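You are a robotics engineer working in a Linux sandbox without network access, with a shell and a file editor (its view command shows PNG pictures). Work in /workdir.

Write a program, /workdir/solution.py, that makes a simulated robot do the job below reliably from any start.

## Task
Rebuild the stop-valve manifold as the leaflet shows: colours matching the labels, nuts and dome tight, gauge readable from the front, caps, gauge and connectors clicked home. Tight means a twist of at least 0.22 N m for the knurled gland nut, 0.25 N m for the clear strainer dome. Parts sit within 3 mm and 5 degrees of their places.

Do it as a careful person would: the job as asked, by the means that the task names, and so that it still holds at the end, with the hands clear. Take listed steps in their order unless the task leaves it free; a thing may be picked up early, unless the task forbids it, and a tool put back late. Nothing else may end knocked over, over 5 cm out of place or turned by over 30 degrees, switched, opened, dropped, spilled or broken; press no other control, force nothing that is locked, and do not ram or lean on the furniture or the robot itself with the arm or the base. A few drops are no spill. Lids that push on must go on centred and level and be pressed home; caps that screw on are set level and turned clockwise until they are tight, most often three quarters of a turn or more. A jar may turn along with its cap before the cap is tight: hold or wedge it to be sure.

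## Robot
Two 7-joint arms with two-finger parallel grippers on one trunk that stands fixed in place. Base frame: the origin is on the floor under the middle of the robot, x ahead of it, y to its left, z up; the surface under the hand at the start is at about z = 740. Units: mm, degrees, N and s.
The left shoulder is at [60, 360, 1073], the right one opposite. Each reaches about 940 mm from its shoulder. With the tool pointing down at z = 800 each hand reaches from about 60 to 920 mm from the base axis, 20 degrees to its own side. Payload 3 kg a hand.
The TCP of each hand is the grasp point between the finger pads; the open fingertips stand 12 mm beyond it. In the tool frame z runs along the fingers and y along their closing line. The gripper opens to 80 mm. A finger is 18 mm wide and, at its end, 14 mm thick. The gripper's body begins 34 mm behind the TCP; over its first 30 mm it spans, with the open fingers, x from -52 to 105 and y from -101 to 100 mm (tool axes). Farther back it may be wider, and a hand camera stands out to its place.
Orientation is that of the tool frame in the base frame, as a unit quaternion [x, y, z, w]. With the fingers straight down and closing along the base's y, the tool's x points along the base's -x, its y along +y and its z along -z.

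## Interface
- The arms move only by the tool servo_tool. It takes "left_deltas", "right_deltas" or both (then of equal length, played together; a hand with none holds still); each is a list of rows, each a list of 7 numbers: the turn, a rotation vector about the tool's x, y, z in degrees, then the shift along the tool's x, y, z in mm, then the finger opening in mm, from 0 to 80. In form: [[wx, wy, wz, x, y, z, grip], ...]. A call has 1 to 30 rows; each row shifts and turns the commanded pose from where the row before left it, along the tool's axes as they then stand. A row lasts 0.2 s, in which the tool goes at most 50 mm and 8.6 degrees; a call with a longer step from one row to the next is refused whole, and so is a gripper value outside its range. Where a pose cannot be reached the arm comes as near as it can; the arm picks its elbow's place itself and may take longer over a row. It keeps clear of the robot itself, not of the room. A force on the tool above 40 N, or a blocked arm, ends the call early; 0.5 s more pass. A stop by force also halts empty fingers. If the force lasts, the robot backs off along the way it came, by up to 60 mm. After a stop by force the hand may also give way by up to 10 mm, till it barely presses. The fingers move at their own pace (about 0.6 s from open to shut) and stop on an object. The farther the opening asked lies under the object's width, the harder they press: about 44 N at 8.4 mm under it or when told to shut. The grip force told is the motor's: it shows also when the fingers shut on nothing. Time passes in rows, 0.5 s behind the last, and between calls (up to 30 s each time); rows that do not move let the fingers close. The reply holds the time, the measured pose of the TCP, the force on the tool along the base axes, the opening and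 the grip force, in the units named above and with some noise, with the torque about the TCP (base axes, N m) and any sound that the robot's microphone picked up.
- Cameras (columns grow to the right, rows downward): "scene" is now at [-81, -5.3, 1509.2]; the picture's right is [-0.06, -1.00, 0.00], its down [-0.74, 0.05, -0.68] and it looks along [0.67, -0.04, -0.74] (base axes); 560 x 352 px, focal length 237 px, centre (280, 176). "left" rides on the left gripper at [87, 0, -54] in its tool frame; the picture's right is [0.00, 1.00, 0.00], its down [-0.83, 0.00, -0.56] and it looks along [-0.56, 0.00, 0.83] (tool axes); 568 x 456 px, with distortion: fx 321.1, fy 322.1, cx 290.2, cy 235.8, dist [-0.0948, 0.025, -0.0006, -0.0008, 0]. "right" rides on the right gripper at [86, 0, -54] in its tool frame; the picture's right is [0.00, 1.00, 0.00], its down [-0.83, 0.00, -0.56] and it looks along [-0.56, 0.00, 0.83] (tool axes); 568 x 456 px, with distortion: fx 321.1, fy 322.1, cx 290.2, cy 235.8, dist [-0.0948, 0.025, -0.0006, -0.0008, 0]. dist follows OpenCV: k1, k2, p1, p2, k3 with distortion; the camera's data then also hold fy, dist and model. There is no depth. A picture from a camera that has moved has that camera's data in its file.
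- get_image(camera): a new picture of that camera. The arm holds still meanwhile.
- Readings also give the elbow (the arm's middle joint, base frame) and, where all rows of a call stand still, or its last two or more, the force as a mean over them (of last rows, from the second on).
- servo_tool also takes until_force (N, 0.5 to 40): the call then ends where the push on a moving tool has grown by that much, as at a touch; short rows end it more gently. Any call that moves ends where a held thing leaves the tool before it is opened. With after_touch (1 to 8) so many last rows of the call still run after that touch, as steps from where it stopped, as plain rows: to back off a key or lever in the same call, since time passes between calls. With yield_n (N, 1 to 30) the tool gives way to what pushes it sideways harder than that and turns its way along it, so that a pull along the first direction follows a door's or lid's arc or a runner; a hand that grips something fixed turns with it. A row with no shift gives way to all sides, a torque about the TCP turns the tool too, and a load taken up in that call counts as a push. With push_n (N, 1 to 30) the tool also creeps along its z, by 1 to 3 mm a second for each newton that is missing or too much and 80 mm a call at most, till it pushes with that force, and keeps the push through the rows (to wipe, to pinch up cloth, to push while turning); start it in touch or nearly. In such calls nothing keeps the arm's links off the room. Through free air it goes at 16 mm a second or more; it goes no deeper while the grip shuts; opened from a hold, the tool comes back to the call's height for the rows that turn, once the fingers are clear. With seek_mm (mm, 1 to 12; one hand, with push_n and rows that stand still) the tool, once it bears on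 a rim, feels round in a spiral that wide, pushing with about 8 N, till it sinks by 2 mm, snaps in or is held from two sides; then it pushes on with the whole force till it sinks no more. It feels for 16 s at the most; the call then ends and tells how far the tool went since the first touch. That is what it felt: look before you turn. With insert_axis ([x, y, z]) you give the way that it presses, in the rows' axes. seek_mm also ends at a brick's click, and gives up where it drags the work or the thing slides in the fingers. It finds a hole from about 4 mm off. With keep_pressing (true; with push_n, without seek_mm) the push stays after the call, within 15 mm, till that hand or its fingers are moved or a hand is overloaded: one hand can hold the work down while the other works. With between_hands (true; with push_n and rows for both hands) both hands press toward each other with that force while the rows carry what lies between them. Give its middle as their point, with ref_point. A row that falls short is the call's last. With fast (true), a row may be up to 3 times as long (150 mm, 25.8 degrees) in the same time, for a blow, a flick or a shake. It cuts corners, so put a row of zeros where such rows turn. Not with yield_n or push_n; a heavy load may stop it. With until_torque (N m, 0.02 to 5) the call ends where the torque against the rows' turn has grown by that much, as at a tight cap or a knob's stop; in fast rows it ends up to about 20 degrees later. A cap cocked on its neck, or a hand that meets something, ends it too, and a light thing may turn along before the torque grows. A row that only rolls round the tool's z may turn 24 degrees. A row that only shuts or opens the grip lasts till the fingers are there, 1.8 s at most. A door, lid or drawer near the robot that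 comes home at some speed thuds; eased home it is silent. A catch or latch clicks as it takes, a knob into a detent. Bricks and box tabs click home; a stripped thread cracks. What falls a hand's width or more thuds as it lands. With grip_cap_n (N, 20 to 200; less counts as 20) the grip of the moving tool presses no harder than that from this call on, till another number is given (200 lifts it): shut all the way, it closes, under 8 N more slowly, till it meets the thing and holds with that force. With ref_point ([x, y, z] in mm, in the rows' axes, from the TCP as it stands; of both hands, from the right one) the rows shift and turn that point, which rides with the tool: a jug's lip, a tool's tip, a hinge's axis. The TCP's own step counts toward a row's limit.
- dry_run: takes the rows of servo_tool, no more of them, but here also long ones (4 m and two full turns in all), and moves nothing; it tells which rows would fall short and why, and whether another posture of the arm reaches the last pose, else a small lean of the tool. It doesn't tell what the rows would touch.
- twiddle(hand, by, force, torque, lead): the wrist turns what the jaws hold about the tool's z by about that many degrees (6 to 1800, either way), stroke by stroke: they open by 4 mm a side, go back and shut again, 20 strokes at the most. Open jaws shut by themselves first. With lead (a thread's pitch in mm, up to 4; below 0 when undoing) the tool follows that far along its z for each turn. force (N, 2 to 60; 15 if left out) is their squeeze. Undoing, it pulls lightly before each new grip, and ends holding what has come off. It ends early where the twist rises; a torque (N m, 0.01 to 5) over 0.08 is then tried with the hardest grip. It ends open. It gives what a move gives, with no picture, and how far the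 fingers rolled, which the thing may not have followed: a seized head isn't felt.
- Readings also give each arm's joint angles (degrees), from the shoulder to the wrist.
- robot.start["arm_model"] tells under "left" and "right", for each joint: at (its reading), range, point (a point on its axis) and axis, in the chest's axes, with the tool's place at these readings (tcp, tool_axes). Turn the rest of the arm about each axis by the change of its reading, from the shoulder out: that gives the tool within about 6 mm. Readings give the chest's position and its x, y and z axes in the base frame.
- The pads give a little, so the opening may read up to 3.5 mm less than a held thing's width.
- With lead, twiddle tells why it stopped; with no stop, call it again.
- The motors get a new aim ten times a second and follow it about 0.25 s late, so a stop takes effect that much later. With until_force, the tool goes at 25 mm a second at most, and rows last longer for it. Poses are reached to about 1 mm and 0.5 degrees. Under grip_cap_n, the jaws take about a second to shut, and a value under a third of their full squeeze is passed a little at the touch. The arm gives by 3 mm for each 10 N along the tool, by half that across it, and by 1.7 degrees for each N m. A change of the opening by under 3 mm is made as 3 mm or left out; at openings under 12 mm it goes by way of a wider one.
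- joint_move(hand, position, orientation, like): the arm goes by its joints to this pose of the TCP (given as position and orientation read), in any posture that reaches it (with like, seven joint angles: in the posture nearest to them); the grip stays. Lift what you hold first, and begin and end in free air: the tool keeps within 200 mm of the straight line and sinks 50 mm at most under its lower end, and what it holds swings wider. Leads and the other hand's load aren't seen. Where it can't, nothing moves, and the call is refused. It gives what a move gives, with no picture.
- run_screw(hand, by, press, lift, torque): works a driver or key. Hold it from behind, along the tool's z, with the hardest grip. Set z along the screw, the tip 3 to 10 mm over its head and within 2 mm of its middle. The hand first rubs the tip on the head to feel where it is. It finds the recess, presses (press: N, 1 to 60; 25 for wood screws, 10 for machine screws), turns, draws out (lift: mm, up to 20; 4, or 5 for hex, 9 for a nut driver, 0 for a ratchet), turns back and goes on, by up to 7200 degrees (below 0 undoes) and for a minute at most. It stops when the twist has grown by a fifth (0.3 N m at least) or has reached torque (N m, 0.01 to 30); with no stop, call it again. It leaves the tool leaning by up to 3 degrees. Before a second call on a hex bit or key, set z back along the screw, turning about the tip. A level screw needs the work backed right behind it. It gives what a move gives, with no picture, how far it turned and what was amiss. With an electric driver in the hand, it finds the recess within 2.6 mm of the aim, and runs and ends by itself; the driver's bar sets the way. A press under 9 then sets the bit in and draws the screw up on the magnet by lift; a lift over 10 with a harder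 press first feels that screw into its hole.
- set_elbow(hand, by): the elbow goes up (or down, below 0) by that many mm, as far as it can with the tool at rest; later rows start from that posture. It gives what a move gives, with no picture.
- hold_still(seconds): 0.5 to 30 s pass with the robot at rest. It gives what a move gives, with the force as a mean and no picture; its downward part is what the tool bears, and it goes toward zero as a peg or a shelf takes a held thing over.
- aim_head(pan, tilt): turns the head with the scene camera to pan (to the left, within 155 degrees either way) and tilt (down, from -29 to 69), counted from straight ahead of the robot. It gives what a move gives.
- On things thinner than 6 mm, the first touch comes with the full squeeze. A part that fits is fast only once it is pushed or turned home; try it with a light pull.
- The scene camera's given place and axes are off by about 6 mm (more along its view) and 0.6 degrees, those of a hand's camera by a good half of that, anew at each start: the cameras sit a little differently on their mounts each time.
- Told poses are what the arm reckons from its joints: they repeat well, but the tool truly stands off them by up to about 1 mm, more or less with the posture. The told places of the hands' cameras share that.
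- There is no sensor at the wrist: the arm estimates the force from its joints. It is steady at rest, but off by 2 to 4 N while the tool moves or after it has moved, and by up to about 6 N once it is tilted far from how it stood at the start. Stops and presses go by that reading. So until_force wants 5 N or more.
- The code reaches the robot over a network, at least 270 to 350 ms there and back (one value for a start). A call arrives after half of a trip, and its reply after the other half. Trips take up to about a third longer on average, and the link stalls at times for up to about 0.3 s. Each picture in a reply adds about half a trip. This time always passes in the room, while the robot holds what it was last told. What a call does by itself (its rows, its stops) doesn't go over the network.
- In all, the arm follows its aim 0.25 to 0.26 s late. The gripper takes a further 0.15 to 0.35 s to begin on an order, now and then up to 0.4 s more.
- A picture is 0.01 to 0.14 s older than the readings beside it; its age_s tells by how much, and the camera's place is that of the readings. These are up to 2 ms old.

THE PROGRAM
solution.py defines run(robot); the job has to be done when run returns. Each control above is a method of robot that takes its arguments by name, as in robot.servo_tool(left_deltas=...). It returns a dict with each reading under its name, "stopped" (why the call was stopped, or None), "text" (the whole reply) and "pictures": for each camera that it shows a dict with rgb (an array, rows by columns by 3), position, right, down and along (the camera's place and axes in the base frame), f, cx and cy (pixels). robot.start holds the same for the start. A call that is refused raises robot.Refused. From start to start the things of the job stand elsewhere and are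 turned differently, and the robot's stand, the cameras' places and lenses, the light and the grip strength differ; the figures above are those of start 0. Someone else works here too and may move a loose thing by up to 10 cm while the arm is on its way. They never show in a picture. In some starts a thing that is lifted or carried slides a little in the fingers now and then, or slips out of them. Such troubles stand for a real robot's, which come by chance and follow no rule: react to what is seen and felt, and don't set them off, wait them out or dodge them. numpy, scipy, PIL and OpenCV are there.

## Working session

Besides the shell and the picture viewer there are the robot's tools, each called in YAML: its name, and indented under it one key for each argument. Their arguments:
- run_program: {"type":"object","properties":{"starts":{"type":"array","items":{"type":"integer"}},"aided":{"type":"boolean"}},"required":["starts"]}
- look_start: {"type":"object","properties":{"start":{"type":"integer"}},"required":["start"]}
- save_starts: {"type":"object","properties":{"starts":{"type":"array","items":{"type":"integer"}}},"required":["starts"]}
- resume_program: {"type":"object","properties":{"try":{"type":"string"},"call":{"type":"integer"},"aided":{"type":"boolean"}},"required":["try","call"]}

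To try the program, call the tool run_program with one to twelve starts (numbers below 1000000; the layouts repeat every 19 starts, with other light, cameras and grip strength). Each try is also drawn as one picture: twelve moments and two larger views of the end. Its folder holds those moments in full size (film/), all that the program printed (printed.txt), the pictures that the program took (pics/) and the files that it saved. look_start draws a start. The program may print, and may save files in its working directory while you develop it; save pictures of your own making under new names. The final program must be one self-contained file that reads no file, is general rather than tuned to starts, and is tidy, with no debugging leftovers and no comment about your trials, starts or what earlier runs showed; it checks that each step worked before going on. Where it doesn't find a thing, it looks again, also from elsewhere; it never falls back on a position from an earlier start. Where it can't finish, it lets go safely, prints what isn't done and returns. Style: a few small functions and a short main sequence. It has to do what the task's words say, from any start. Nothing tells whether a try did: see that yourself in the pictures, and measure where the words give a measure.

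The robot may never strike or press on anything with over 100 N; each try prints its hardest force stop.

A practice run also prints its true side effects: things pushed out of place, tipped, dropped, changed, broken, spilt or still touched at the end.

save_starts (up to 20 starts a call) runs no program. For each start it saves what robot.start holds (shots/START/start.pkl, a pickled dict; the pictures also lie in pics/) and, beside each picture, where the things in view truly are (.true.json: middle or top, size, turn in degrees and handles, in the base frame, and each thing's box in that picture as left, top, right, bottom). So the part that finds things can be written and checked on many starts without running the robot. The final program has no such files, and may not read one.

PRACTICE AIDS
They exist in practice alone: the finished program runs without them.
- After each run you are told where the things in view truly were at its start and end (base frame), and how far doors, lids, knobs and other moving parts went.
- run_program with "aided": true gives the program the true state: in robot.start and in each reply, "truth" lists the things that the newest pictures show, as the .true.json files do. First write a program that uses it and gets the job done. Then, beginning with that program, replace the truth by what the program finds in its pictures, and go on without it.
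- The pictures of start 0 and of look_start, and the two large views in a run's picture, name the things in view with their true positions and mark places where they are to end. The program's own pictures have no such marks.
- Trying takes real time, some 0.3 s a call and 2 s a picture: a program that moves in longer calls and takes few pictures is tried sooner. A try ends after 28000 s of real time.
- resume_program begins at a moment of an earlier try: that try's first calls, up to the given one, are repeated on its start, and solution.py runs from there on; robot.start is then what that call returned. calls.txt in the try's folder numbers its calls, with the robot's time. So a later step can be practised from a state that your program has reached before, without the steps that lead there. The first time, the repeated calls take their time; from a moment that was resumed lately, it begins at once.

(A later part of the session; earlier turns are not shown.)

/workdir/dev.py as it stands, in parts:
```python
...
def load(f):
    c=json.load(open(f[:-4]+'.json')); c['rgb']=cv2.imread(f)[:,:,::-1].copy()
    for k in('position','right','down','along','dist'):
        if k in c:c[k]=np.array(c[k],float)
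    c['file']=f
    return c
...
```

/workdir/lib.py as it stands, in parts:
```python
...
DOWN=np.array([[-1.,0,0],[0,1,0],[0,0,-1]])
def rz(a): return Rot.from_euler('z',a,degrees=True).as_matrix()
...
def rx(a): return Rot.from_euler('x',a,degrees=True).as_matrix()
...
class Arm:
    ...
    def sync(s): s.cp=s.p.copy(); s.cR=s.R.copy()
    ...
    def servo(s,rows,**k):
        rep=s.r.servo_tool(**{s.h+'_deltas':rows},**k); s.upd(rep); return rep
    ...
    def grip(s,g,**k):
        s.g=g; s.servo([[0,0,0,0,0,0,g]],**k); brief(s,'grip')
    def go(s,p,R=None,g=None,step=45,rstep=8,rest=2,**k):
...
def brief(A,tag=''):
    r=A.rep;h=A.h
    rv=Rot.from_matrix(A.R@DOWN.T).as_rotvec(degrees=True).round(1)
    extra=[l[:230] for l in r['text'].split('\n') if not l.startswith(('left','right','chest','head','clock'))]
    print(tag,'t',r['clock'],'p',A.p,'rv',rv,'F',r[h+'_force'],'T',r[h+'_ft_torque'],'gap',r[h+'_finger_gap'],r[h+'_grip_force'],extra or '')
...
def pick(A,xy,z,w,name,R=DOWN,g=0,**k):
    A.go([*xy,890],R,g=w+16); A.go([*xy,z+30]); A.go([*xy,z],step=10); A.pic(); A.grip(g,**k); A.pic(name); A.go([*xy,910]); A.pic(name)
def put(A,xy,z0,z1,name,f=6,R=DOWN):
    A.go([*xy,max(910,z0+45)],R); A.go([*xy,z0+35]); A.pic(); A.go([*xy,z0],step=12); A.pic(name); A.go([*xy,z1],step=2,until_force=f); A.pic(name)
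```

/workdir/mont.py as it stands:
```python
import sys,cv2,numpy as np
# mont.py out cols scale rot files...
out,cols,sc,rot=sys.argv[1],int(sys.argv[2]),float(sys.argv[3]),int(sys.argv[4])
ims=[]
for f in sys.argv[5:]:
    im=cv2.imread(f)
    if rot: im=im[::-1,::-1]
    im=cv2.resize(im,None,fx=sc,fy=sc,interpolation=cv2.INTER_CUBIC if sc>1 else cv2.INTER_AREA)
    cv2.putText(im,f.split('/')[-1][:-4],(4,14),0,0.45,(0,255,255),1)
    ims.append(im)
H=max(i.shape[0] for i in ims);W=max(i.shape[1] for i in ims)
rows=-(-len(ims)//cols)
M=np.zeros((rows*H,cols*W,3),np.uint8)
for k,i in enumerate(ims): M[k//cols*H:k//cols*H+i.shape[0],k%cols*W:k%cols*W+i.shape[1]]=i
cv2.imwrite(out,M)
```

View /workdir/pics/m1.png

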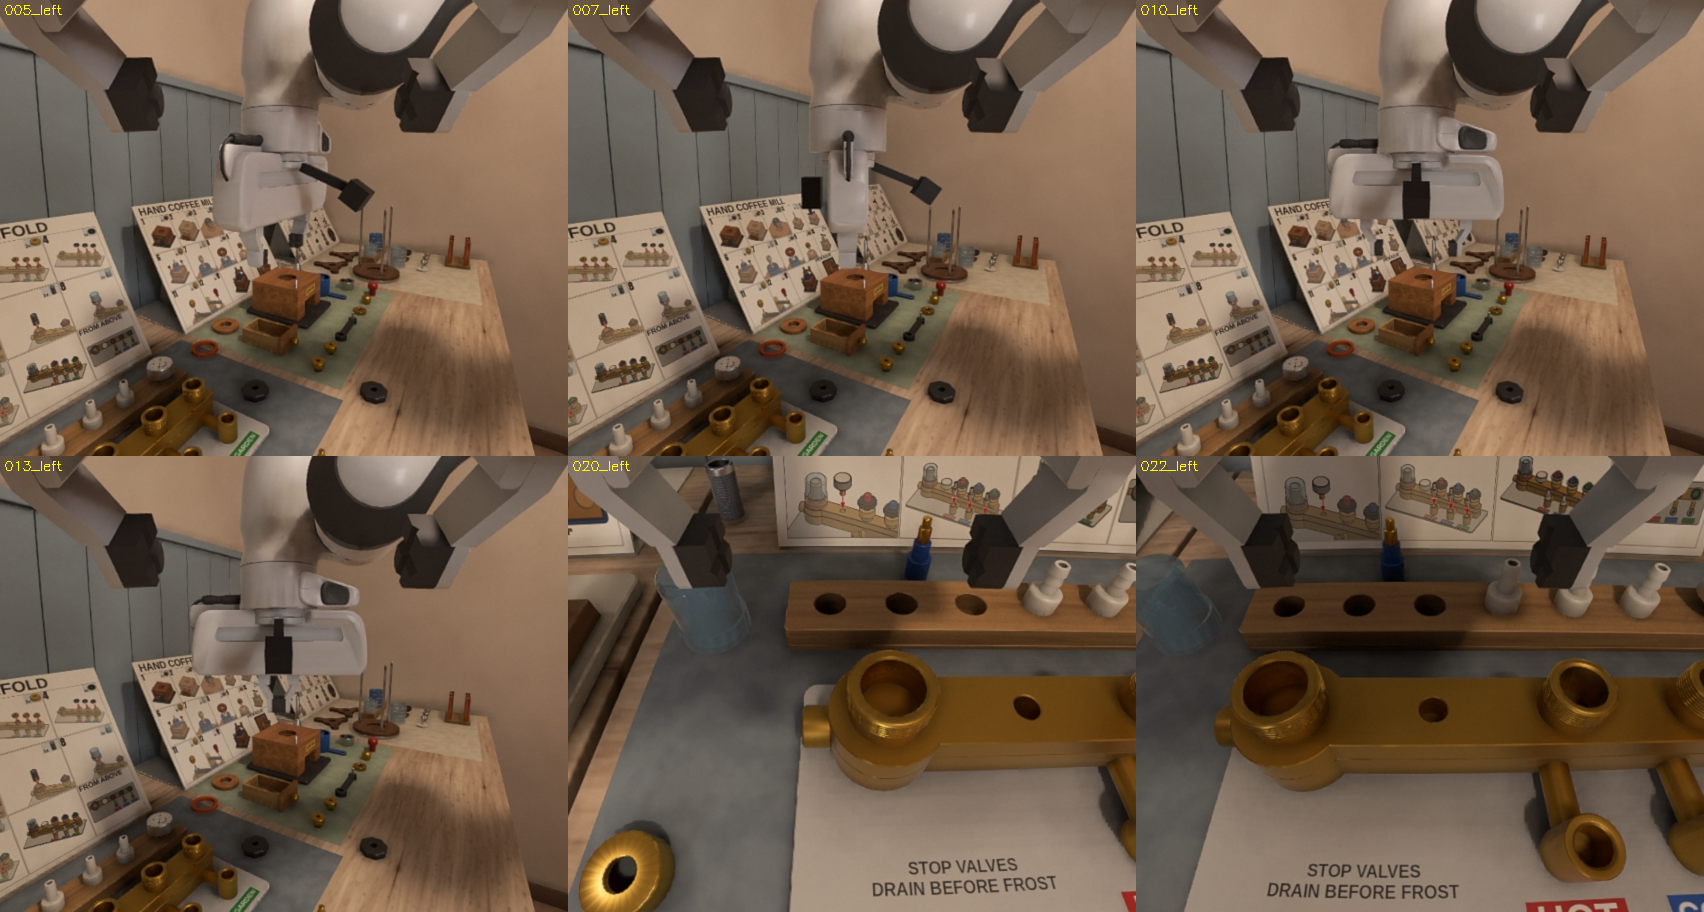

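View /workdir/pics/m2.png

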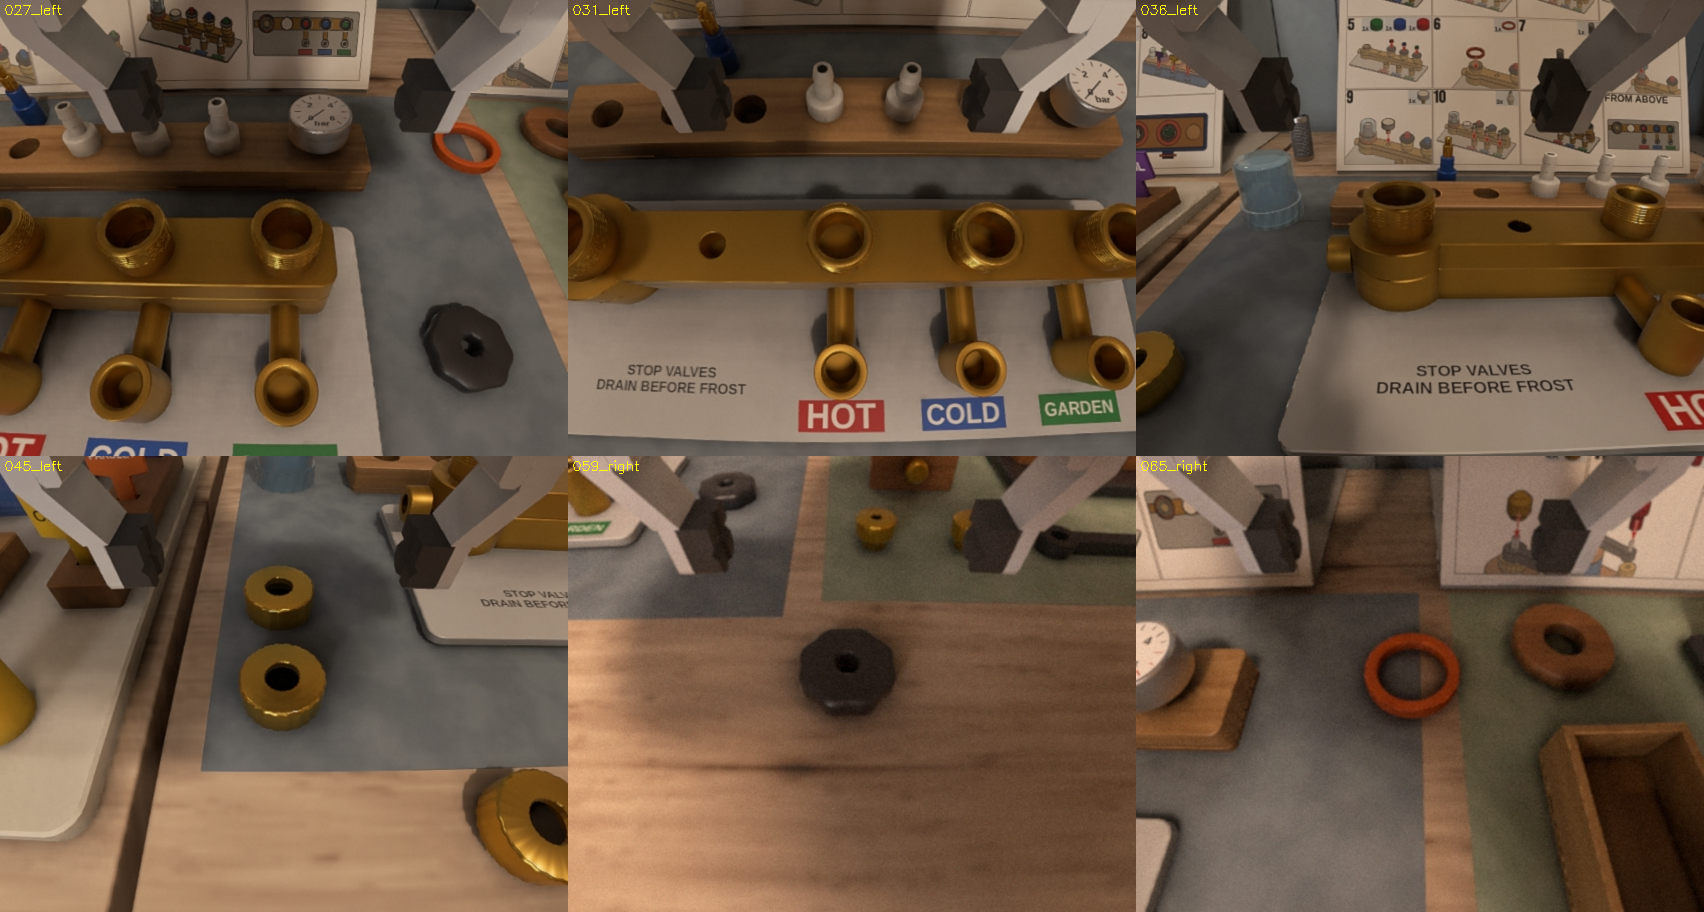

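```bash
cd /workdir && cat >> lib.py <<'EOF'

def where(A,name,near=None):
    rep=A.r.get_image(camera=A.h)
    c=[t for t in rep['truth'] if name in t['name']]
    if not c: return None
    near=A.p if near is None else np.array(near)
    t=min(c,key=lambda t:np.linalg.norm(np.array(t['centre'][:2])-near[:2]))
    print('   TRUTH',{k:v for k,v in t.items() if k not in('size','box')})
    return np.array(t['centre'])
def push(A,n,rows=10,**k):
    rep=A.servo([[0,0,0,0,0,0,A.g]]*rows,push_n=n,**k); brief(A,'push %s %s'%(n,k)); A.sync(); return rep
EOF
cat > solution.py <<'EOF'
import sys; sys.path.insert(0,'/workdir')
from lib import *
def run(robot):
    L=Arm(robot,'left'); R=Arm(robot,'right')
    V=[700.3,37.9]; D=[700.3,167.9]; G=[700.3,100.9]; O=[642.3,37.9]
    L.go([450,400,1100],DOWN)
    # connectors
    for k,(y,off) in enumerate(((-52,0),(-2,1.5))):
        o=[642.3+off,37.9-66*(2-k)]
        pick(R,[798,y],779,23,'connector'); put(R,o,820,780,'connector')
        if k==0:
            for n in (10,18,25,30): push(R,n); where(R,'connector')
        else:
            push(R,25,seek_mm=4); where(R,'connector')
        R.grip(35); R.go([*o,900]); where(R,'connector')
    Rg=rx(10)@rz(90)@DOWN
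    pick(R,[798,-117],786,40,'gauge',R=Rg); put(R,G,845,800,'gauge',R=Rg)
    for n in (10,18,25,30): push(R,n,insert_axis=[float(v) for v in Rg.T@[0,0,-1]]); where(R,'gauge')
    R.grip(50); R.go([*G,900]); where(R,'gauge')
    R.go([740,-240,900],DOWN,g=66)
    for g in (50,46):
        xy=where(R,'ring')[:2]; R.go([*xy,800],g=66); xy=where(R,'ring')[:2]; R.go([*xy,790]); R.go([*xy,753.5],step=10); R.grip(g); R.go([*xy,800],step=10); where(R,'ring')
        R.go([700,-230,850]); where(R,'ring');R.go([700,-250,770]); R.go([700,-250,753.5],step=5); R.grip(66); R.go([700,-250,850])
    xy=where(R,'ring')[:2]; xy[1]+=22.8
    R.go([*xy,790],g=16); R.go([*xy,755],step=10); R.grip(0); R.go([*xy,800],step=10); where(R,'ring')
    R.go([440,122.8,900]); where(R,'ring'); R.go([440,122.8,770]); R.go([440,122.8,755],step=4); R.grip(16); R.go([440,122.8,850]); where(R,'ring')
    R.go([450,-400,1050],DOWN)
    L.go([440,100,850],g=16); xy=where(L,'ring')[:2]; xy[1]+=22.8
    L.go([*xy,790]); L.go([*xy,756],step=10); L.grip(0); L.go([*xy,800],step=10); c=where(L,'ring')
    d=np.array(D)+L.p[:2]-c[:2]
    put(L,d,835,800,'ring'); L.grip(12); where(L,'ring'); L.go([*d,900]); where(L,'ring')
EOF
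```

```text
(no output)
```

run_program:
  starts: [0]
  aided: true

```text
start 0: the program ran to its end; ended at 216 s after 134 calls; force stops 1, the hardest at 40 N; side effects: none; picture: runs/009_start0/film.png
truly, at the start (base frame, mm): red valve cartridge middle [514.0, -95.0, 767.0], turned -82.0 degrees; black handwheel middle [500.0, -278.0, 746.0], turned 137.0 degrees; blue valve cartridge middle [854.0, 127.0, 767.0], turned -119.0 degrees; black handwheel middle [665.0, -189.0, 746.0], turned -126.0 degrees; green valve cartridge middle [468.0, -3.0, 767.0], turned 99.0 degrees; black handwheel middle [460.0, -71.0, 746.0], turned -93.0 degrees; orange sealing ring middle [818.0, -240.0, 744.0], turned 17.0 degrees; gauze strainer middle [949.0, 304.0, 768.0], turned -41.0 degrees; knurled gland nut middle [514.0, 197.0, 747.0], turned -106.0 degrees; red index cap middle [574.0, 63.0, 747.0], turned -85.0 degrees; white hose connector middle [798.0, 48.0, 771.0], turned -90.0 degrees; knurled gland nut middle [574.0, 289.0, 747.0], turned -91.0 degrees; blue index cap middle [576.0, -41.0, 747.0], turned -85.0 degrees; white hose connector middle [798.0, -2.0, 771.0], turned -90.0 degrees; knurled gland nut middle [633.0, 290.0, 747.0], turned -81.0 degrees; green index cap middle [511.0, 74.0, 747.0], turned -108.0 degrees
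truly, at the end (base frame, mm): red valve cartridge middle [514.0, -95.0, 767.0], turned -82.0 degrees; black handwheel middle [500.0, -278.0, 746.0], turned 137.0 degrees; blue valve cartridge middle [854.0, 127.0, 767.0], turned -119.0 degrees; black handwheel middle [665.0, -189.0, 746.0], turned -126.0 degrees; green valve cartridge middle [468.0, -3.0, 767.0], turned 99.0 degrees; black handwheel middle [460.0, -71.0, 746.0], turned -93.0 degrees; orange sealing ring middle [701.0, 168.0, 790.0], turned 12.0 degrees; gauze strainer middle [949.0, 304.0, 768.0], turned -41.0 degrees; knurled gland nut middle [514.0, 197.0, 747.0], turned -106.0 degrees; white hose connector middle [798.0, 48.0, 771.0], turned -90.0 degrees; knurled gland nut middle [574.0, 289.0, 747.0], turned -91.0 degrees; blue index cap middle [576.0, -41.0, 747.0], turned -85.0 degrees; white hose connector middle [798.0, -2.0, 771.0], turned -90.0 degrees; knurled gland nut middle [633.0, 290.0, 747.0], turned -81.0 degrees; white hose connector middle [643.0, -94.0, 789.0], turned -90.0 degrees; clear strainer dome middle [795.0, 285.0, 767.0], turned -46.0 degrees
 'foot_top_z': [740.0, 748.0]}
left go [440.  123.8 790. ] t 195.1 p [440.6 124.3 790.4] rv [0.  0.1 0.1] F [-0.9, 0.1, -0.7] T [-0.06, -0.12, 0.21] gap 16.6 0.0 ['stops so far: 1, the hardest at 40 N']
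left go [440.  123.8 756. ] t 197.2 p [439.3 124.  755.9] rv [0.  0.1 0.1] F [-0.7, 0.1, 1.1] T [-0.06, -0.12, 0.06] gap 16.6 0.2 ['stops so far: 1, the hardest at 40 N']
grip t 198.4 p [439.3 124.  755.9] rv [0.  0.1 0.1] F [-0.8, 0.3, 0.6] T [-0.08, -0.1, 0.06] gap 6.7 43.4 ['stops so far: 1, the hardest at 40 N']
left go [440.  123.8 800. ] t 200.7 p [440.2 124.  799.5] rv [0.  0.1 0.1] F [0.3, -1.2, -1.5] T [0.27, 0.21, -0.01] gap 6.7 44.6 ['stops so far: 1, the hardest at 40 N']
   TRUTH {'name': 'orange sealing ring', 'centre': [440.0, 102.0, 788.0], 'yaw': 12.0, 'tilt': 0, 'foot_top_z': [784.0, 792.0]}
left go [700.5 189.9 910. ] t 204.0 p [700.5 190.  910.1] rv [0.  0.1 0.1] F [-0.5, 0.4, -0.5] T [-0.17, -0.01, -0.01] gap 6.7 43.9 ['stops so far: 1, the hardest at 40 N']
left go [700.5 189.9 870. ] t 205.4 p [700.8 189.8 870.1] rv [0.  0.1 0.1] F [-0.2, 0.0, 0.0] T [-0.1, -0.09, 0.2] gap 6.7 43.8 ['stops so far: 1, the hardest at 40 N']
left go [700.5 189.9 835. ] t 207.7 p [700.5 190.2 834.7] rv [0.  0.1 0.1] F [0.4, 0.9, 0.2] T [-0.13, 0.05, -0.01] gap 6.7 44.1 ['stops so far: 1, the hardest at 40 N']
   TRUTH {'name': 'orange sealing ring', 'centre': [700.0, 169.0, 824.0], 'yaw': 12.0, 'tilt': 0, 'foot_top_z': [819.0, 828.0]}
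left go [700.5 189.9 800. ] t 211.5 p [700.9 190.3 818.4] rv [0.  0.1 0.1] F [-0.4, 0.1, 0.4] T [-0.01, -0.08, 0.14] gap 6.7 44.0 ['stops so far: 1, the hardest at 40 N', "stopped in row 12 (left hand): the force on the tool changed by as much as was asked; the commanded pose now lies on the row's line, as far along as the tool got"]
   TRUTH {'name': 'orange sealing ring', 'centre': [701.0, 169.0, 807.0], 'yaw': 12.0, 'tilt': 0, 'foot_top_z': [803.0, 811.0]}
grip t 213.4 p [700.9 190.2 818.4] rv [0.  0.1 0.1] F [-0.3, -0.2, 0.2] T [0.04, -0.08, 0.14] gap 11.8 0.1 ['stops so far: 1, the hardest at 40 N']
   TRUTH {'name': 'orange sealing ring', 'centre': [701.0, 168.0, 790.0], 'yaw': 12.0, 'tilt': 0, 'foot_top_z': [786.0, 794.0]}
left go [700.5 189.9 900. ] t 215.7 p [700.4 189.6 900.3] rv [0.  0.1 0.1] F [-0.1, -0.1, -1.1] T [-0.03, 0.1, -0.04] gap 11.8 0.0 ['stops so far: 1, the hardest at 40 N']
   TRUTH {'name': 'orange sealing ring', 'centre': [701.0, 168.0, 790.0], 'yaw': 12.0, 'tilt': 0, 'foot_top_z': [786.0, 794.0]}
```

```bash
cd /workdir && sed -e "s/'stops so far[^']*'//; s/ 'box': \[[^]]*\],//; s/the commanded pose now lies on the row's line, as far along as the tool got//" runs/009_start0/printed.txt | cut -c1-420 | head -130
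```

```text
left go [ 450.  400. 1100.] t 1.9 p [ 450.2  400.3 1100.3] rv [0. 0. 0.] F [-0.6, -0.8, -1.2] T [0.08, -0.11, -0.08] gap 80.0 0.2 
right go [798. -52. 890.] t 5.1 p [797.4 -52.4 889.7] rv [ 0.   0.2 -0.1] F [-1.0, 0.0, 1.4] T [0.18, -0.34, 0.07] gap 39.0 0.1 
right go [798. -52. 809.] t 6.7 p [798.1 -52.6 808.8] rv [ 0.   0.2 -0.1] F [1.1, 0.6, 0.6] T [-0.02, 0.07, 0.07] gap 39.0 0.0 
right go [798. -52. 779.] t 8.6 p [798.1 -52.1 779.4] rv [ 0.   0.2 -0.1] F [1.8, -0.7, 0.5] T [0.25, 0.23, 0.11] gap 39.0 0.1 
grip t 10.6 p [798.  -52.1 779.3] rv [ 0.   0.2 -0.1] F [1.7, -0.7, 0.6] T [0.25, 0.23, 0.1] gap 21.8 44.1 
right go [798. -52. 910.] t 13.0 p [798.  -51.7 909.6] rv [ 0.   0.2 -0.1] F [0.1, 0.3, 0.9] T [0.04, -0.02, 0.16] gap 21.8 44.1 
right go [642.3 -94.1 910. ] t 15.8 p [642.4 -94.5 910.4] rv [ 0.   0.2 -0.1] F [1.0, 1.4, 1.5] T [-0.05, -0.05, 0.06] gap 21.8 43.7 
right go [642.3 -94.1 855. ] t 17.4 p [643.  -93.5 854.9] rv [ 0.   0.2 -0.1] F [1.6, 0.7, 0.8] T [-0.04, 0.07, 0.18] gap 21.8 43.9 
right go [642.3 -94.1 820. ] t 19.8 p [642.3 -94.5 820.3] rv [ 0.   0.2 -0.1] F [0.7, 0.1, 2.3] T [0.13, -0.08, 0.22] gap 21.8 44.1 
   TRUTH {'name': 'white hose connector', 'centre': [642.0, -94.0, 813.0], 'yaw': -90.0, 'tilt': 0, 'foot_top_z': [788.0, 837.0]}
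right go [642.3 -94.1 780. ] t 23.3 p [642.9 -94.  806.6] rv [ 0.1 -0.1  0. ] F [1.3, 1.2, 3.8] T [0.09, 0.04, 0.25] gap 21.8 43.7 ["stopped in row 11 (right hand): the force on the tool changed by as much as was asked; "]
   TRUTH {'name': 'white hose connector', 'centre': [643.0, -94.0, 799.0], 'yaw': -90.0, 'tilt': 0, 'foot_top_z': [774.0, 824.0]}
push 10 {} t 26.7 p [642.8 -94.  805.2] rv [ 0.2 -0.3  0. ] F [0.9, 2.2, 9.4] T [0.14, 0.01, 0.26] gap 21.8 44.5 
   TRUTH {'name': 'white hose connector', 'centre': [643.0, -94.0, 798.0], 'yaw': -90.0, 'tilt': 1, 'foot_top_z': [773.0, 822.0]}
push 18 {} t 30.1 p [642.8 -93.8 800.5] rv [ 0.2 -0.3  0. ] F [-2.4, -0.6, 17.7] T [0.11, 0.12, 0.29] gap 21.8 44.3 
   TRUTH {'name': 'white hose connector', 'centre': [643.0, -94.0, 793.0], 'yaw': -90.0, 'tilt': 1, 'foot_top_z': [768.0, 818.0]}
push 25 {} t 33.5 p [642.9 -93.6 796. ] rv [ 0.1 -0.3  0. ] F [-5.4, -2.3, 26.2] T [0.01, 0.23, 0.3] gap 21.8 43.4 ['heard: snap']
   TRUTH {'name': 'white hose connector', 'centre': [643.0, -94.0, 788.0], 'yaw': -90.0, 'tilt': 0, 'foot_top_z': [764.0, 813.0]}
push 30 {} t 36.9 p [643.  -93.6 796. ] rv [ 0.1 -0.5  0. ] F [-7.2, -3.3, 30.3] T [-0.01, 0.2, 0.3] gap 21.8 43.7 
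   TRUTH {'name': 'white hose connector', 'centre': [643.0, -94.0, 788.0], 'yaw': -90.0, 'tilt': 0, 'foot_top_z': [764.0, 813.0]}
grip t 39.7 p [643.  -93.6 796. ] rv [ 0.1 -0.5  0. ] F [0.9, 0.3, 2.6] T [0.09, 0.08, 0.28] gap 34.6 0.1 
right go [642.3 -94.1 900. ] t 41.5 p [642.  -94.9 886.5] rv [0.1 0.1 0. ] F [0.3, 0.3, -0.2] T [-0.14, 0.11, -0.04] gap 34.6 0.0 
   TRUTH {'name': 'white hose connector', 'centre': [798.0, -2.0, 771.0], 'yaw': -90.0, 'tilt': 0, 'foot_top_z': [747.0, 796.0]}
right go [798.  -2. 890.] t 44.3 p [786.2  -8.6 889. ] rv [-0.1  0.   0. ] F [0.0, -0.1, 0.7] T [0.0, 0.01, 0.09] gap 38.7 0.1 
right go [798.  -2. 809.] t 45.4 p [787.   -8.3 879.5] rv [ 0.  -0.1  0. ] F [0.0, 0.3, 1.3] T [0.05, -0.01, 0.05] gap 38.7 0.1 
right go [798.  -2. 779.] t 46.9 p [786.8  -8.1 861.3] rv [ 0.  -0.1  0. ] F [-0.2, 0.5, 2.0] T [-0.02, -0.01, 0.23] gap 38.7 0.1 
grip t 48.8 p [786.8  -8.2 861.2] rv [ 0.  -0.1  0. ] F [-0.3, 0.6, 2.0] T [-0.02, -0.01, 0.23] gap 0.0 34.3 
   TRUTH {'name': 'white hose connector', 'centre': [798.0, -2.0, 771.0], 'yaw': -90.0, 'tilt': 0, 'foot_top_z': [747.0, 796.0]}
right go [798.  -2. 910.] t 50.5 p [787.   -7.9 869. ] rv [ 0.  -0.1  0. ] F [0.6, 1.1, 1.0] T [-0.05, -0.07, 0.2] gap 0.0 33.9 
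   TRUTH {'name': 'white hose connector', 'centre': [798.0, -2.0, 771.0], 'yaw': -90.0, 'tilt': 0, 'foot_top_z': [747.0, 796.0]}
right go [643.8 -28.1 910. ] t 53.6 p [643.2 -28.4 910.6] rv [ 0.  -0.1  0. ] F [0.8, 1.6, 1.6] T [-0.16, -0.13, 0.28] gap 0.0 33.9 
right go [643.8 -28.1 855. ] t 55.3 p [643.8 -28.4 854.8] rv [ 0.  -0.1  0. ] F [0.2, 0.7, 0.4] T [-0.02, -0.05, 0.31] gap 0.0 33.9 
right go [643.8 -28.1 820. ] t 57.8 p [644.1 -27.6 820.3] rv [ 0.  -0.1  0. ] F [0.5, 0.8, 1.2] T [-0.1, 0.1, 0.14] gap 0.0 33.6 
right go [643.8 -28.1 780. ] t 62.8 p [644.1 -27.5 790.1] rv [-0.1  0.   0. ] F [1.1, -0.2, 1.5] T [-0.01, 0.02, 0.2] gap 0.0 33.7 ["stopped in row 18 (right hand): the force on the tool changed by as much as was asked; "]
push 25 {'seek_mm': 4} t 73.9 p [642.  -26.  790.2] rv [-0.1  0.1  0.5] F [0.4, 0.2, -1.0] T [-0.28, -0.06, 0.05] gap 0.6 0.0 ['the right tool went since the first touch: [-2.3, 1.3, 0.0]', , 'stopped in row 10 (right hand): the force on the tool passed its limit at 40 N (the readings are from after the stop); the commanded pose is now the measured one']
   TRUTH {'name': 'white hose connector', 'centre': [798.0, -2.0, 771.0], 'yaw': -90.0, 'tilt': 0, 'foot_top_z': [747.0, 796.0]}
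grip t 75.8 p [641.8 -25.8 790.1] rv [-0.1  0.1  0.5] F [0.5, 0.5, -1.1] T [-0.3, -0.03, 0.06] gap 34.9 0.1 []
right go [643.8 -28.1 900. ] t 77.7 p [643.2 -28.  899.5] rv [-0.1  0.1  0.5] F [1.0, 1.2, -1.0] T [-0.07, 0.04, 0.07] gap 34.9 0.1 []
   TRUTH {'name': 'white hose connector', 'centre': [798.0, -2.0, 771.0], 'yaw': -90.0, 'tilt': 0, 'foot_top_z': [747.0, 796.0]}
right go [ 798. -117.  890.] t 81.8 p [ 798.  -117.1  890.8] rv [ 7.8 -8.3 89.9] F [-0.4, 0.6, 0.7] T [-0.14, -0.14, 0.09] gap 56.0 0.0 []
right go [ 798. -117.  816.] t 83.5 p [ 798.7 -117.   815.8] rv [ 7.8 -8.3 89.9] F [0.0, 0.4, 1.1] T [-0.08, -0.02, 0.26] gap 56.0 0.0 []
right go [ 798. -117.  786.] t 85.4 p [ 797.4 -116.8  786.3] rv [ 7.8 -8.3 89.9] F [0.1, 1.5, 0.8] T [0.05, 0.04, 0.28] gap 56.0 0.0 []
grip t 87.9 p [ 797.4 -116.8  786.3] rv [ 7.8 -8.3 89.9] F [-0.2, 1.5, 0.9] T [0.06, 0.03, 0.27] gap 39.0 43.8 []
right go [ 798. -117.  910.] t 90.0 p [ 797.6 -116.6  910.3] rv [ 7.8 -8.3 89.9] F [1.2, 0.5, 0.1] T [-0.09, 0.01, 0.11] gap 0.0 23.2 [, 'stopped in row 5 (right hand): the held thing left the tool; the commanded pose is now the measured one']
right go [700.3 100.9 910. ] t 93.0 p [698.8 101.5 909.8] rv [ 7.7 -8.3 89.9] F [0.8, -0.1, 0.2] T [0.03, 0.03, 0.25] gap 0.0 23.6 []
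right go [700.3 100.9 880. ] t 94.4 p [701.  101.1 879.9] rv [ 7.8 -8.3 89.9] F [2.2, 0.1, 0.3] T [0.02, 0.2, 0.1] gap 0.0 24.0 []
right go [700.3 100.9 845. ] t 96.9 p [700.5 100.9 845. ] rv [ 7.7 -8.2 89.9] F [1.9, 1.3, 1.4] T [-0.23, 0.14, 0.14] gap 0.0 23.7 []
right go [700.3 100.9 800. ] t 103.3 p [700.4 101.7 800.6] rv [ 7.7 -8.3 89.9] F [2.0, 1.8, 1.3] T [-0.2, 0.1, 0.28] gap 0.0 23.6 []
push 10 {'insert_axis': [0.17364817766693033, -3.855764100600519e-17, 0.9848077530122081]} t 106.7 p [700.4 101.4 799.6] rv [ 7.7 -8.2 89.9] F [-1.9, -0.8, 9.7] T [-0.29, 0.16, 0.28] gap 0.0 24.3 []
push 18 {'insert_axis': [0.17364817766693033, -3.855764100600519e-17, 0.9848077530122081]} t 110.0 p [700.4 101.4 799.6] rv [ 7.7 -8.2 89.9] F [-5.8, -3.5, 17.9] T [-0.36, 0.27, 0.26] gap 0.0 23.7 []
push 25 {'insert_axis': [0.17364817766693033, -3.855764100600519e-17, 0.9848077530122081]} t 113.4 p [700.4 101.5 799.6] rv [ 7.6 -8.  89.8] F [-9.7, -6.0, 26.0] T [-0.46, 0.34, 0.26] gap 0.0 23.8 []
push 30 {'insert_axis': [0.17364817766693033, -3.855764100600519e-17, 0.9848077530122081]} t 116.8 p [700.5 101.5 799.6] rv [ 7.6 -8.  89.8] F [-12.3, -7.8, 31.2] T [-0.52, 0.39, 0.27] gap 0.0 23.8 []
grip t 119.8 p [701.9 101.  799.5] rv [ 7.6 -8.  89.8] F [1.6, 1.5, 1.0] T [-0.24, 0.0, 0.15] gap 49.6 0.1 []
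right go [700.3 100.9 900. ] t 121.7 p [700.7 100.4 882.9] rv [ 7.6 -8.2 89.8] F [1.9, 0.5, 0.1] T [0.02, 0.01, 0.02] gap 49.6 0.0 []
right go [ 740. -240.  900.] t 125.8 p [ 740.5 -239.9  898.6] rv [ 0.   0.2 -0.1] F [0.6, 1.5, 0.4] T [-0.27, 0.22, 0.19] gap 65.6 0.0 []
   TRUTH {'name': 'orange sealing ring', 'centre': [818.0, -240.0, 744.0], 'yaw': 17.0, 'tilt': 0, 'foot_top_z': [740.0, 748.0]}
right go [ 818. -240.  800.] t 128.1 p [ 817.2 -239.3  800. ] rv [0.1 0.  0. ] F [-0.1, 0.4, 0.8] T [-0.04, -0.12, 0.19] gap 65.6 0.1 []
   TRUTH {'name': 'orange sealing ring', 'centre': [818.0, -240.0, 744.0], 'yaw': 17.0, 'tilt': 0, 'foot_top_z': [740.0, 748.0]}
right go [ 818. -240.  790.] t 130.1 p [ 818.7 -240.3  790.1] rv [0.1 0.  0. ] F [0.0, 0.5, 1.0] T [-0.05, -0.13, 0.16] gap 65.6 0.1 []
right go [ 818.  -240.   753.5] t 132.2 p [ 817.7 -239.8  753.6] rv [0.1 0.  0. ] F [1.2, 1.4, 0.5] T [-0.09, 0.05, 0.16] gap 65.6 0.1 []
grip t 133.4 p [ 817.8 -239.8  754. ] rv [0.1 0.  0. ] F [1.4, 1.0, 1.1] T [-0.12, 0.07, 0.16] gap 49.9 1.3 []
right go [ 818. -240.  800.] t 135.7 p [ 817.9 -239.8  800.5] rv [0.1 0.  0. ] F [0.5, 0.2, 0.2] T [-0.07, -0.02, 0.19] gap 49.6 0.0 []
   TRUTH {'name': 'orange sealing ring', 'centre': [818.0, -241.0, 744.0], 'yaw': 11.0, 'tilt': 0, 'foot_top_z': [740.0, 748.0]}
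right go [ 700. -230.  850.] t 138.1 p [ 699.6 -230.2  849.5] rv [0. 0. 0.] F [1.0, 0.3, 0.5] T [0.03, -0.14, 0.11] gap 49.6 0.0 []
   TRUTH {'name': 'orange sealing ring', 'centre': [818.0, -241.0, 744.0], 'yaw': 11.0, 'tilt': 0, 'foot_top_z': [740.0, 748.0]}
right go [ 700. -250.  770.] t 140.3 p [ 700.3 -249.3  769.9] rv [0.1 0.  0. ] F [0.3, -0.3, 1.3] T [-0.1, -0.14, 0.2] gap 49.6 0.0 []
right go [ 700.  -250.   753.5] t 142.3 p [ 700.5 -250.5  753.8] rv [0.1 0.  0. ] F [0.6, 0.5, 2.7] T [-0.04, 0.03, 0.21] gap 49.6 0.1 []
grip t 143.5 p [ 700.5 -250.5  753.8] rv [0. 0. 0.] F [0.6, 0.5, 2.7] T [-0.03, 0.04, 0.19] gap 65.6 0.1 []
right go [ 700. -250.  850.] t 145.4 p [ 699.3 -249.4  850.2] rv [0. 0. 0.] F [1.8, 1.0, -0.6] T [-0.06, 0.12, -0.03] gap 65.6 0.1 []
   TRUTH {'name': 'orange sealing ring', 'centre': [818.0, -241.0, 744.0], 'yaw': 11.0, 'tilt': 0, 'foot_top_z': [740.0, 748.0]}
right go [ 818. -241.  800.] t 147.8 p [ 818.6 -241.3  800.2] rv [0.1 0.  0. ] F [1.8, 0.4, -0.1] T [-0.1, 0.17, -0.03] gap 65.6 0.1 []
   TRUTH {'name': 'orange sealing ring', 'centre': [818.0, -241.0, 744.0], 'yaw': 11.0, 'tilt': 0, 'foot_top_z': [740.0, 748.0]}
right go [ 818. -241.  790.] t 149.8 p [ 817.8 -241.2  790.3] rv [0.1 0.  0. ] F [2.2, 0.4, -0.3] T [-0.14, 0.31, 0.18] gap 65.6 0.1 []
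right go [ 818.  -241.   753.5] t 151.9 p [ 817.8 -241.2  753.2] rv [0. 0. 0.] F [0.4, 0.8, 0.9] T [-0.29, 0.08, 0.25] gap 65.6 0.0 []
grip t 153.3 p [ 818.1 -241.4  753.8] rv [0.1 0.  0. ] F [0.3, 0.9, 2.4] T [-0.26, 0.05, 0.23] gap 46.4 3.8 []
right go [ 818. -241.  800.] t 154.4 p [ 818.1 -241.   770. ] rv [ 0.1 -0.1  0. ] F [0.4, 0.9, 0.9] T [-0.17, -0.01, 0.15] gap 46.1 2.0 [, 'stopped in row 2 (right hand): the held thing left the tool; the commanded pose is now the measured one']
   TRUTH {'name': 'orange sealing ring', 'centre': [818.0, -241.0, 744.0], 'yaw': 11.0, 'tilt': 0, 'foot_top_z': [740.0, 748.0]}
right go [ 700. -230.  850.] t 157.2 p [ 699.7 -230.4  849.8] rv [0.1 0.  0. ] F [1.1, 1.9, 0.3] T [-0.25, 0.02, 0.07] gap 45.8 0.1 []
   TRUTH {'name': 'orange sealing ring', 'centre': [818.0, -241.0, 744.0], 'yaw': 11.0, 'tilt': 0, 'foot_top_z': [740.0, 748.0]}
right go [ 700. -250.  770.] t 159.3 p [ 700.2 -249.9  770.2] rv [0.1 0.  0. ] F [0.5, 1.7, 1.1] T [0.01, 0.0, 0.06] gap 45.8 0.1 []
right go [ 700.  -250.   753.5] t 161.4 p [ 700.6 -250.1  753.4] rv [0.1 0.  0. ] F [1.4, 1.3, 1.5] T [0.02, 0.06, 0.27] gap 45.8 0.0 []
grip t 162.9 p [ 700.7 -250.1  753.4] rv [0.1 0.  0. ] F [1.4, 1.2, 1.6] T [0.01, 0.08, 0.25] gap 65.6 0.0 []
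right go [ 700. -250.  850.] t 164.7 p [ 699.7 -250.1  850.2] rv [0.1 0.  0. ] F [0.1, 0.9, -0.2] T [-0.15, -0.15, 0.44] gap 65.6 0.1 []
   TRUTH {'name': 'orange sealing ring', 'centre': [818.0, -241.0, 744.0], 'yaw': 11.0, 'tilt': 0, 'foot_top_z': [740.0, 748.0]}
right go [ 818.  -218.2  790. ] t 167.2 p [ 818.2 -217.4  790.4] rv [ 0.  -0.1 -0.1] F [0.2, -0.4, 1.2] T [-0.06, -0.24, 0.1] gap 16.0 0.0 []
right go [ 818.  -218.2  755. ] t 169.3 p [ 817.9 -218.3  754.7] rv [ 0.  -0.1 -0.1] F [1.3, 1.1, 0.7] T [-0.08, 0.08, 0.21] gap 16.0 0.1 []
grip t 170.8 p [ 817.8 -218.2  754.6] rv [ 0.  -0.1 -0.1] F [1.3, 1.0, 0.6] T [-0.09, 0.07, 0.22] gap 6.7 44.1 []
right go [ 818.  -218.2  800. ] t 173.1 p [ 817.9 -218.4  800.2] rv [ 0.  -0.1 -0.1] F [1.3, 0.5, -0.1] T [-0.03, 0.12, 0.02] gap 6.7 43.5 []
   TRUTH {'name': 'orange sealing ring', 'centre': [818.0, -240.0, 790.0], 'yaw': 12.0, 'tilt': 0, 'foot_top_z': [786.0, 794.0]}
right go [440.  122.8 900. ] t 177.3 p [440.  122.2 899.1] rv [-0.1 -0.1 -0.1] F [0.9, 1.1, -0.5] T [-0.23, -0.09, 0.09] gap 6.7 44.0 []
   TRUTH {'name': 'orange sealing ring', 'centre': [440.0, 101.0, 889.0], 'yaw': 12.0, 'tilt': 0, 'foot_top_z': [885.0, 893.0]}
right go [440.  122.8 770. ] t 179.8 p [440.  122.8 770.3] rv [-0.1 -0.1 -0.1] F [-0.1, 1.6, 0.3] T [-0.13, -0.01, 0.21] gap 6.7 44.2 []
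right go [440.  122.8 755. ] t 181.8 p [440.  122.8 755.2] rv [-0.1 -0.1 -0.1] F [0.4, 0.2, 1.0] T [0.1, -0.06, 0.18] gap 6.7 44.4 []
grip t 183.6 p [440.  122.8 755.3] rv [-0.1 -0.1 -0.1] F [0.3, 0.1, 1.0] T [0.11, -0.07, 0.17] gap 15.7 0.0 []
right go [440.  122.8 850. ] t 185.5 p [439.3 122.8 850.5] rv [-0.1 -0.1 -0.1] F [0.9, 1.2, 0.4] T [-0.12, 0.12, 0.05] gap 15.7 0.0 []
   TRUTH {'name': 'orange sealing ring', 'centre': [440.0, 101.0, 744.0], 'yaw': 12.0, 'tilt': 0, 'foot_top_z': [740.0, 748.0]}
right go [ 450. -400. 1050.] t 189.9 p [ 449.9 -400.  1048.3] rv [-0.1 -0.1 -0.1] F [0.6, 2.1, 0.1] T [-0.31, -0.1, 0.12] gap 15.7 0.1 []
left go [440. 100. 850.] t 193.0 p [439.9  98.8 850.1] rv [0.  0.1 0.1] F [0.6, 1.4, 0.6] T [-0.13, 0.27, 0.15] gap 16.6 0.1 []
   TRUTH {'name': 'orange sealing ring', 'centre': [440.0, 101.0, 744.0], 'yaw': 12.0, 'tilt': 0, 'foot_top_z': [740.0, 748.0]}
left go [440.  123.8 790. ] t 195.1 p [440.6 124.3 790.4] rv [0.  0.1 0.1] F [-0.9, 0.1, -0.7] T [-0.06, -0.12, 0.21] gap 16.6 0.0 []
left go [440.  123.8 756. ] t 197.2 p [439.3 124.  755.9] rv [0.  0.1 0.1] F [-0.7, 0.1, 1.1] T [-0.06, -0.12, 0.06] gap 16.6 0.2 []
grip t 198.4 p [439.3 124.  755.9] rv [0.  0.1 0.1] F [-0.8, 0.3, 0.6] T [-0.08, -0.1, 0.06] gap 6.7 43.4 []
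left go [440.  123.8 800. ] t 200.7 p [440.2 124.  799.5] rv [0.  0.1 0.1] F [0.3, -1.2, -1.5] T [0.27, 0.21, -0.01] gap 6.7 44.6 []
   TRUTH {'name': 'orange sealing ring', 'centre': [440.0, 102.0, 788.0], 'yaw': 12.0, 'tilt': 0, 'foot_top_z': [784.0, 792.0]}
left go [700.5 189.9 910. ] t 204.0 p [700.5 190.  910.1] rv [0.  0.1 0.1] F [-0.5, 0.4, -0.5] T [-0.17, -0.01, -0.01] gap 6.7 43.9 []
left go [700.5 189.9 870. ] t 205.4 p [700.8 189.8 870.1] rv [0.  0.1 0.1] F [-0.2, 0.0, 0.0] T [-0.1, -0.09, 0.2] gap 6.7 43.8 []
left go [700.5 189.9 835. ] t 207.7 p [700.5 190.2 834.7] rv [0.  0.1 0.1] F [0.4, 0.9, 0.2] T [-0.13, 0.05, -0.01] gap 6.7 44.1 []
   TRUTH {'name': 'orange sealing ring', 'centre': [700.0, 169.0, 824.0], 'yaw': 12.0, 'tilt': 0, 'foot_top_z': [819.0, 828.0]}
left go [700.5 189.9 800. ] t 211.5 p [700.9 190.3 818.4] rv [0.  0.1 0.1] F [-0.4, 0.1, 0.4] T [-0.01, -0.08, 0.14] gap 6.7 44.0 [, "stopped in row 12 (left hand): the force on the tool changed by as much as was asked; "]
   TRUTH {'name': 'orange sealing ring', 'centre': [701.0, 169.0, 807.0], 'yaw': 12.0, 'tilt': 0, 'foot_top_z': [803.0, 811.0]}
grip t 213.4 p [700.9 190.2 818.4] rv [0.  0.1 0.1] F [-0.3, -0.2, 0.2] T [0.04, -0.08, 0.14] gap 11.8 0.1 []
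   TRUTH {'name': 'orange sealing ring', 'centre': [701.0, 168.0, 790.0], 'yaw': 12.0, 'tilt': 0, 'foot_top_z': [786.0, 794.0]}
left go [700.5 189.9 900. ] t 215.7 p [700.4 189.6 900.3] rv [0.  0.1 0.1] F [-0.1, -0.1, -1.1] T [-0.03, 0.1, -0.04] gap 11.8 0.0 []
   TRUTH {'name': 'orange sealing ring', 'centre': [701.0, 168.0, 790.0], 'yaw': 12.0, 'tilt': 0, 'foot_top_z': [786.0, 794.0]}
```

```bash
cd /workdir && ls runs/009_start0/pics/*.png | tr '\n' ' ' | sed 's/runs\/009_start0\/pics\///g'; grep -n "" runs/009_start0/calls.txt | sed -n 48,62p | cut -c1-250
```

```text
000_left.png 000_right.png 000_scene.png 006_right.png 009_right.png 011_right.png 015_right.png 017_right.png 020_right.png 022_right.png 025_right.png 027_right.png 030_right.png 033_right.png 038_right.png 040_right.png 043_right.png 046_right.png 049_right.png 052_right.png 055_right.png 058_right.png 063_right.png 066_right.png 068_right.png 072_right.png 074_right.png 077_right.png 079_right.png 082_right.png 084_right.png 087_right.png 090_right.png 093_right.png 095_right.png 101_right.png 103_right.png 109_right.png 111_right.png 117_right.png 119_right.png 125_right.png 131_right.png 133_right.png 139_right.png 143_left.png 148_left.png 152_left.png 154_left.png 156_left.png 158_left.png 161_left.png 48:48 81.8 s servo_tool
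49:49 83.5 s servo_tool
50:50 85.4 s servo_tool
51:51 85.7 s get_image
52:52 87.9 s servo_tool
53:53 88.2 s get_image
54:54 90.0 s servo_tool
55:55 90.4 s get_image
56:56 93.0 s servo_tool
57:57 94.4 s servo_tool
58:58 94.9 s get_image
59:59 96.9 s servo_tool
60:60 97.2 s get_image
61:61 103.3 s servo_tool
62:62 103.6 s get_image
```

View /workdir/runs/009_start0/film.png

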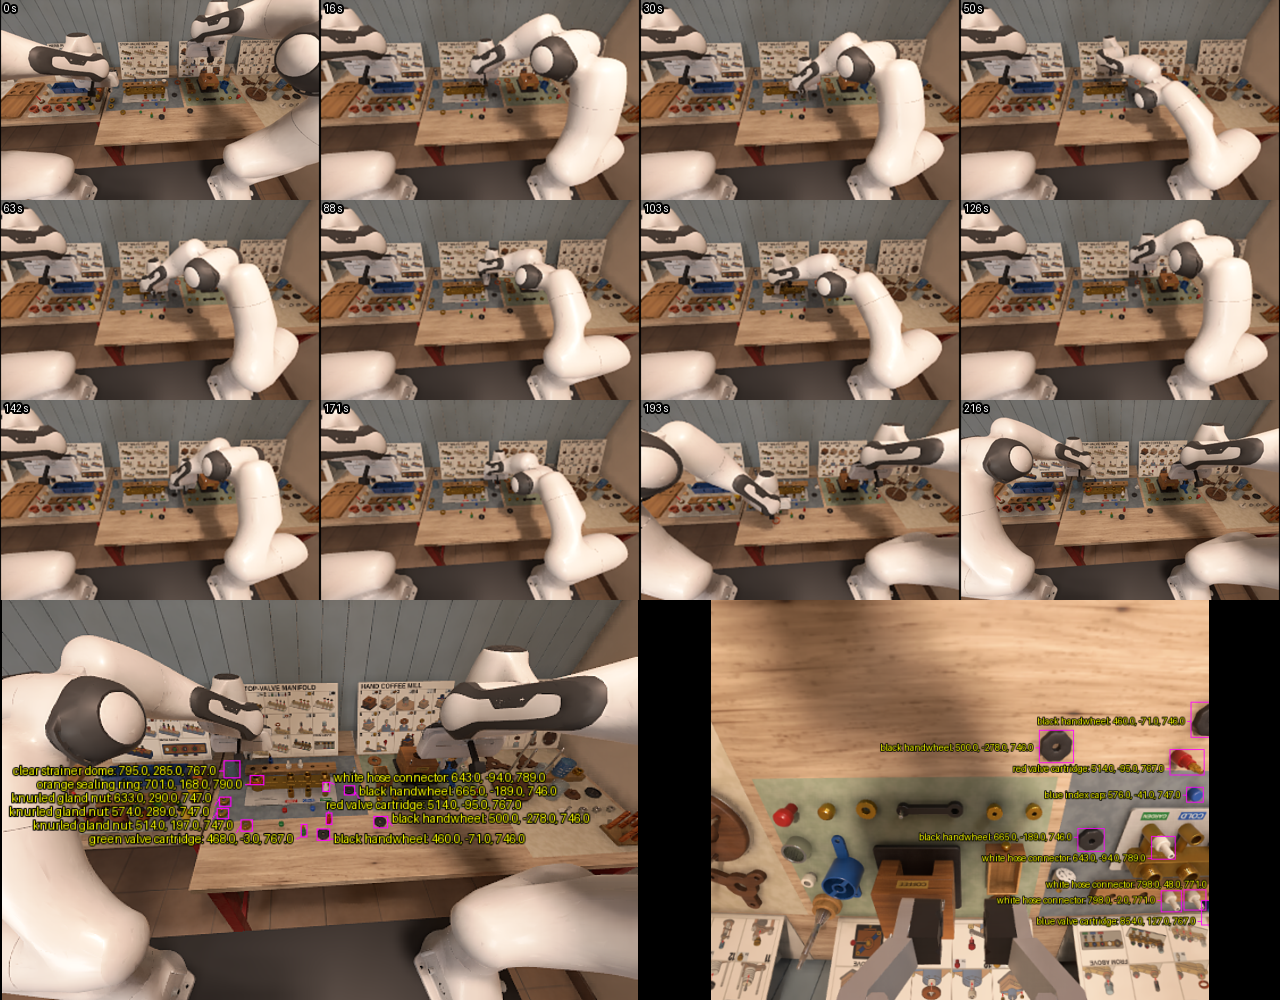

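```bash
cd /workdir && python3 mont.py pics/m1.png 3 1 1 runs/009_start0/pics/0{63,66,68,72,93,95}_right.png; python3 - <<'EOF'
import json,glob
for n in (63,66,68,72,93,95):
    for f in glob.glob('/workdir/runs/009_start0/pics/%03d_right*.json'%n):
        d=json.load(open(f))
        print(f[-22:],[(t['name'],t['centre'],t['yaw'],t['tilt'],t['foot_top_z']) for t in d.get('things',[]) if 'gauge' in t['name']] if 'things' in d else list(d))
EOF
```

```text
t0/pics/063_right.json ['position', 'right', 'down', 'along', 'f', 'cx', 'cy', 'fy', 'dist', 'model', 'age_s']
t0/pics/066_right.json ['position', 'right', 'down', 'along', 'f', 'cx', 'cy', 'fy', 'dist', 'model', 'age_s']
t0/pics/068_right.json ['position', 'right', 'down', 'along', 'f', 'cx', 'cy', 'fy', 'dist', 'model', 'age_s']
t0/pics/072_right.json ['position', 'right', 'down', 'along', 'f', 'cx', 'cy', 'fy', 'dist', 'model', 'age_s']
t0/pics/093_right.json ['position', 'right', 'down', 'along', 'f', 'cx', 'cy', 'fy', 'dist', 'model', 'age_s']
t0/pics/095_right.json ['position', 'right', 'down', 'along', 'f', 'cx', 'cy', 'fy', 'dist', 'model', 'age_s']
```

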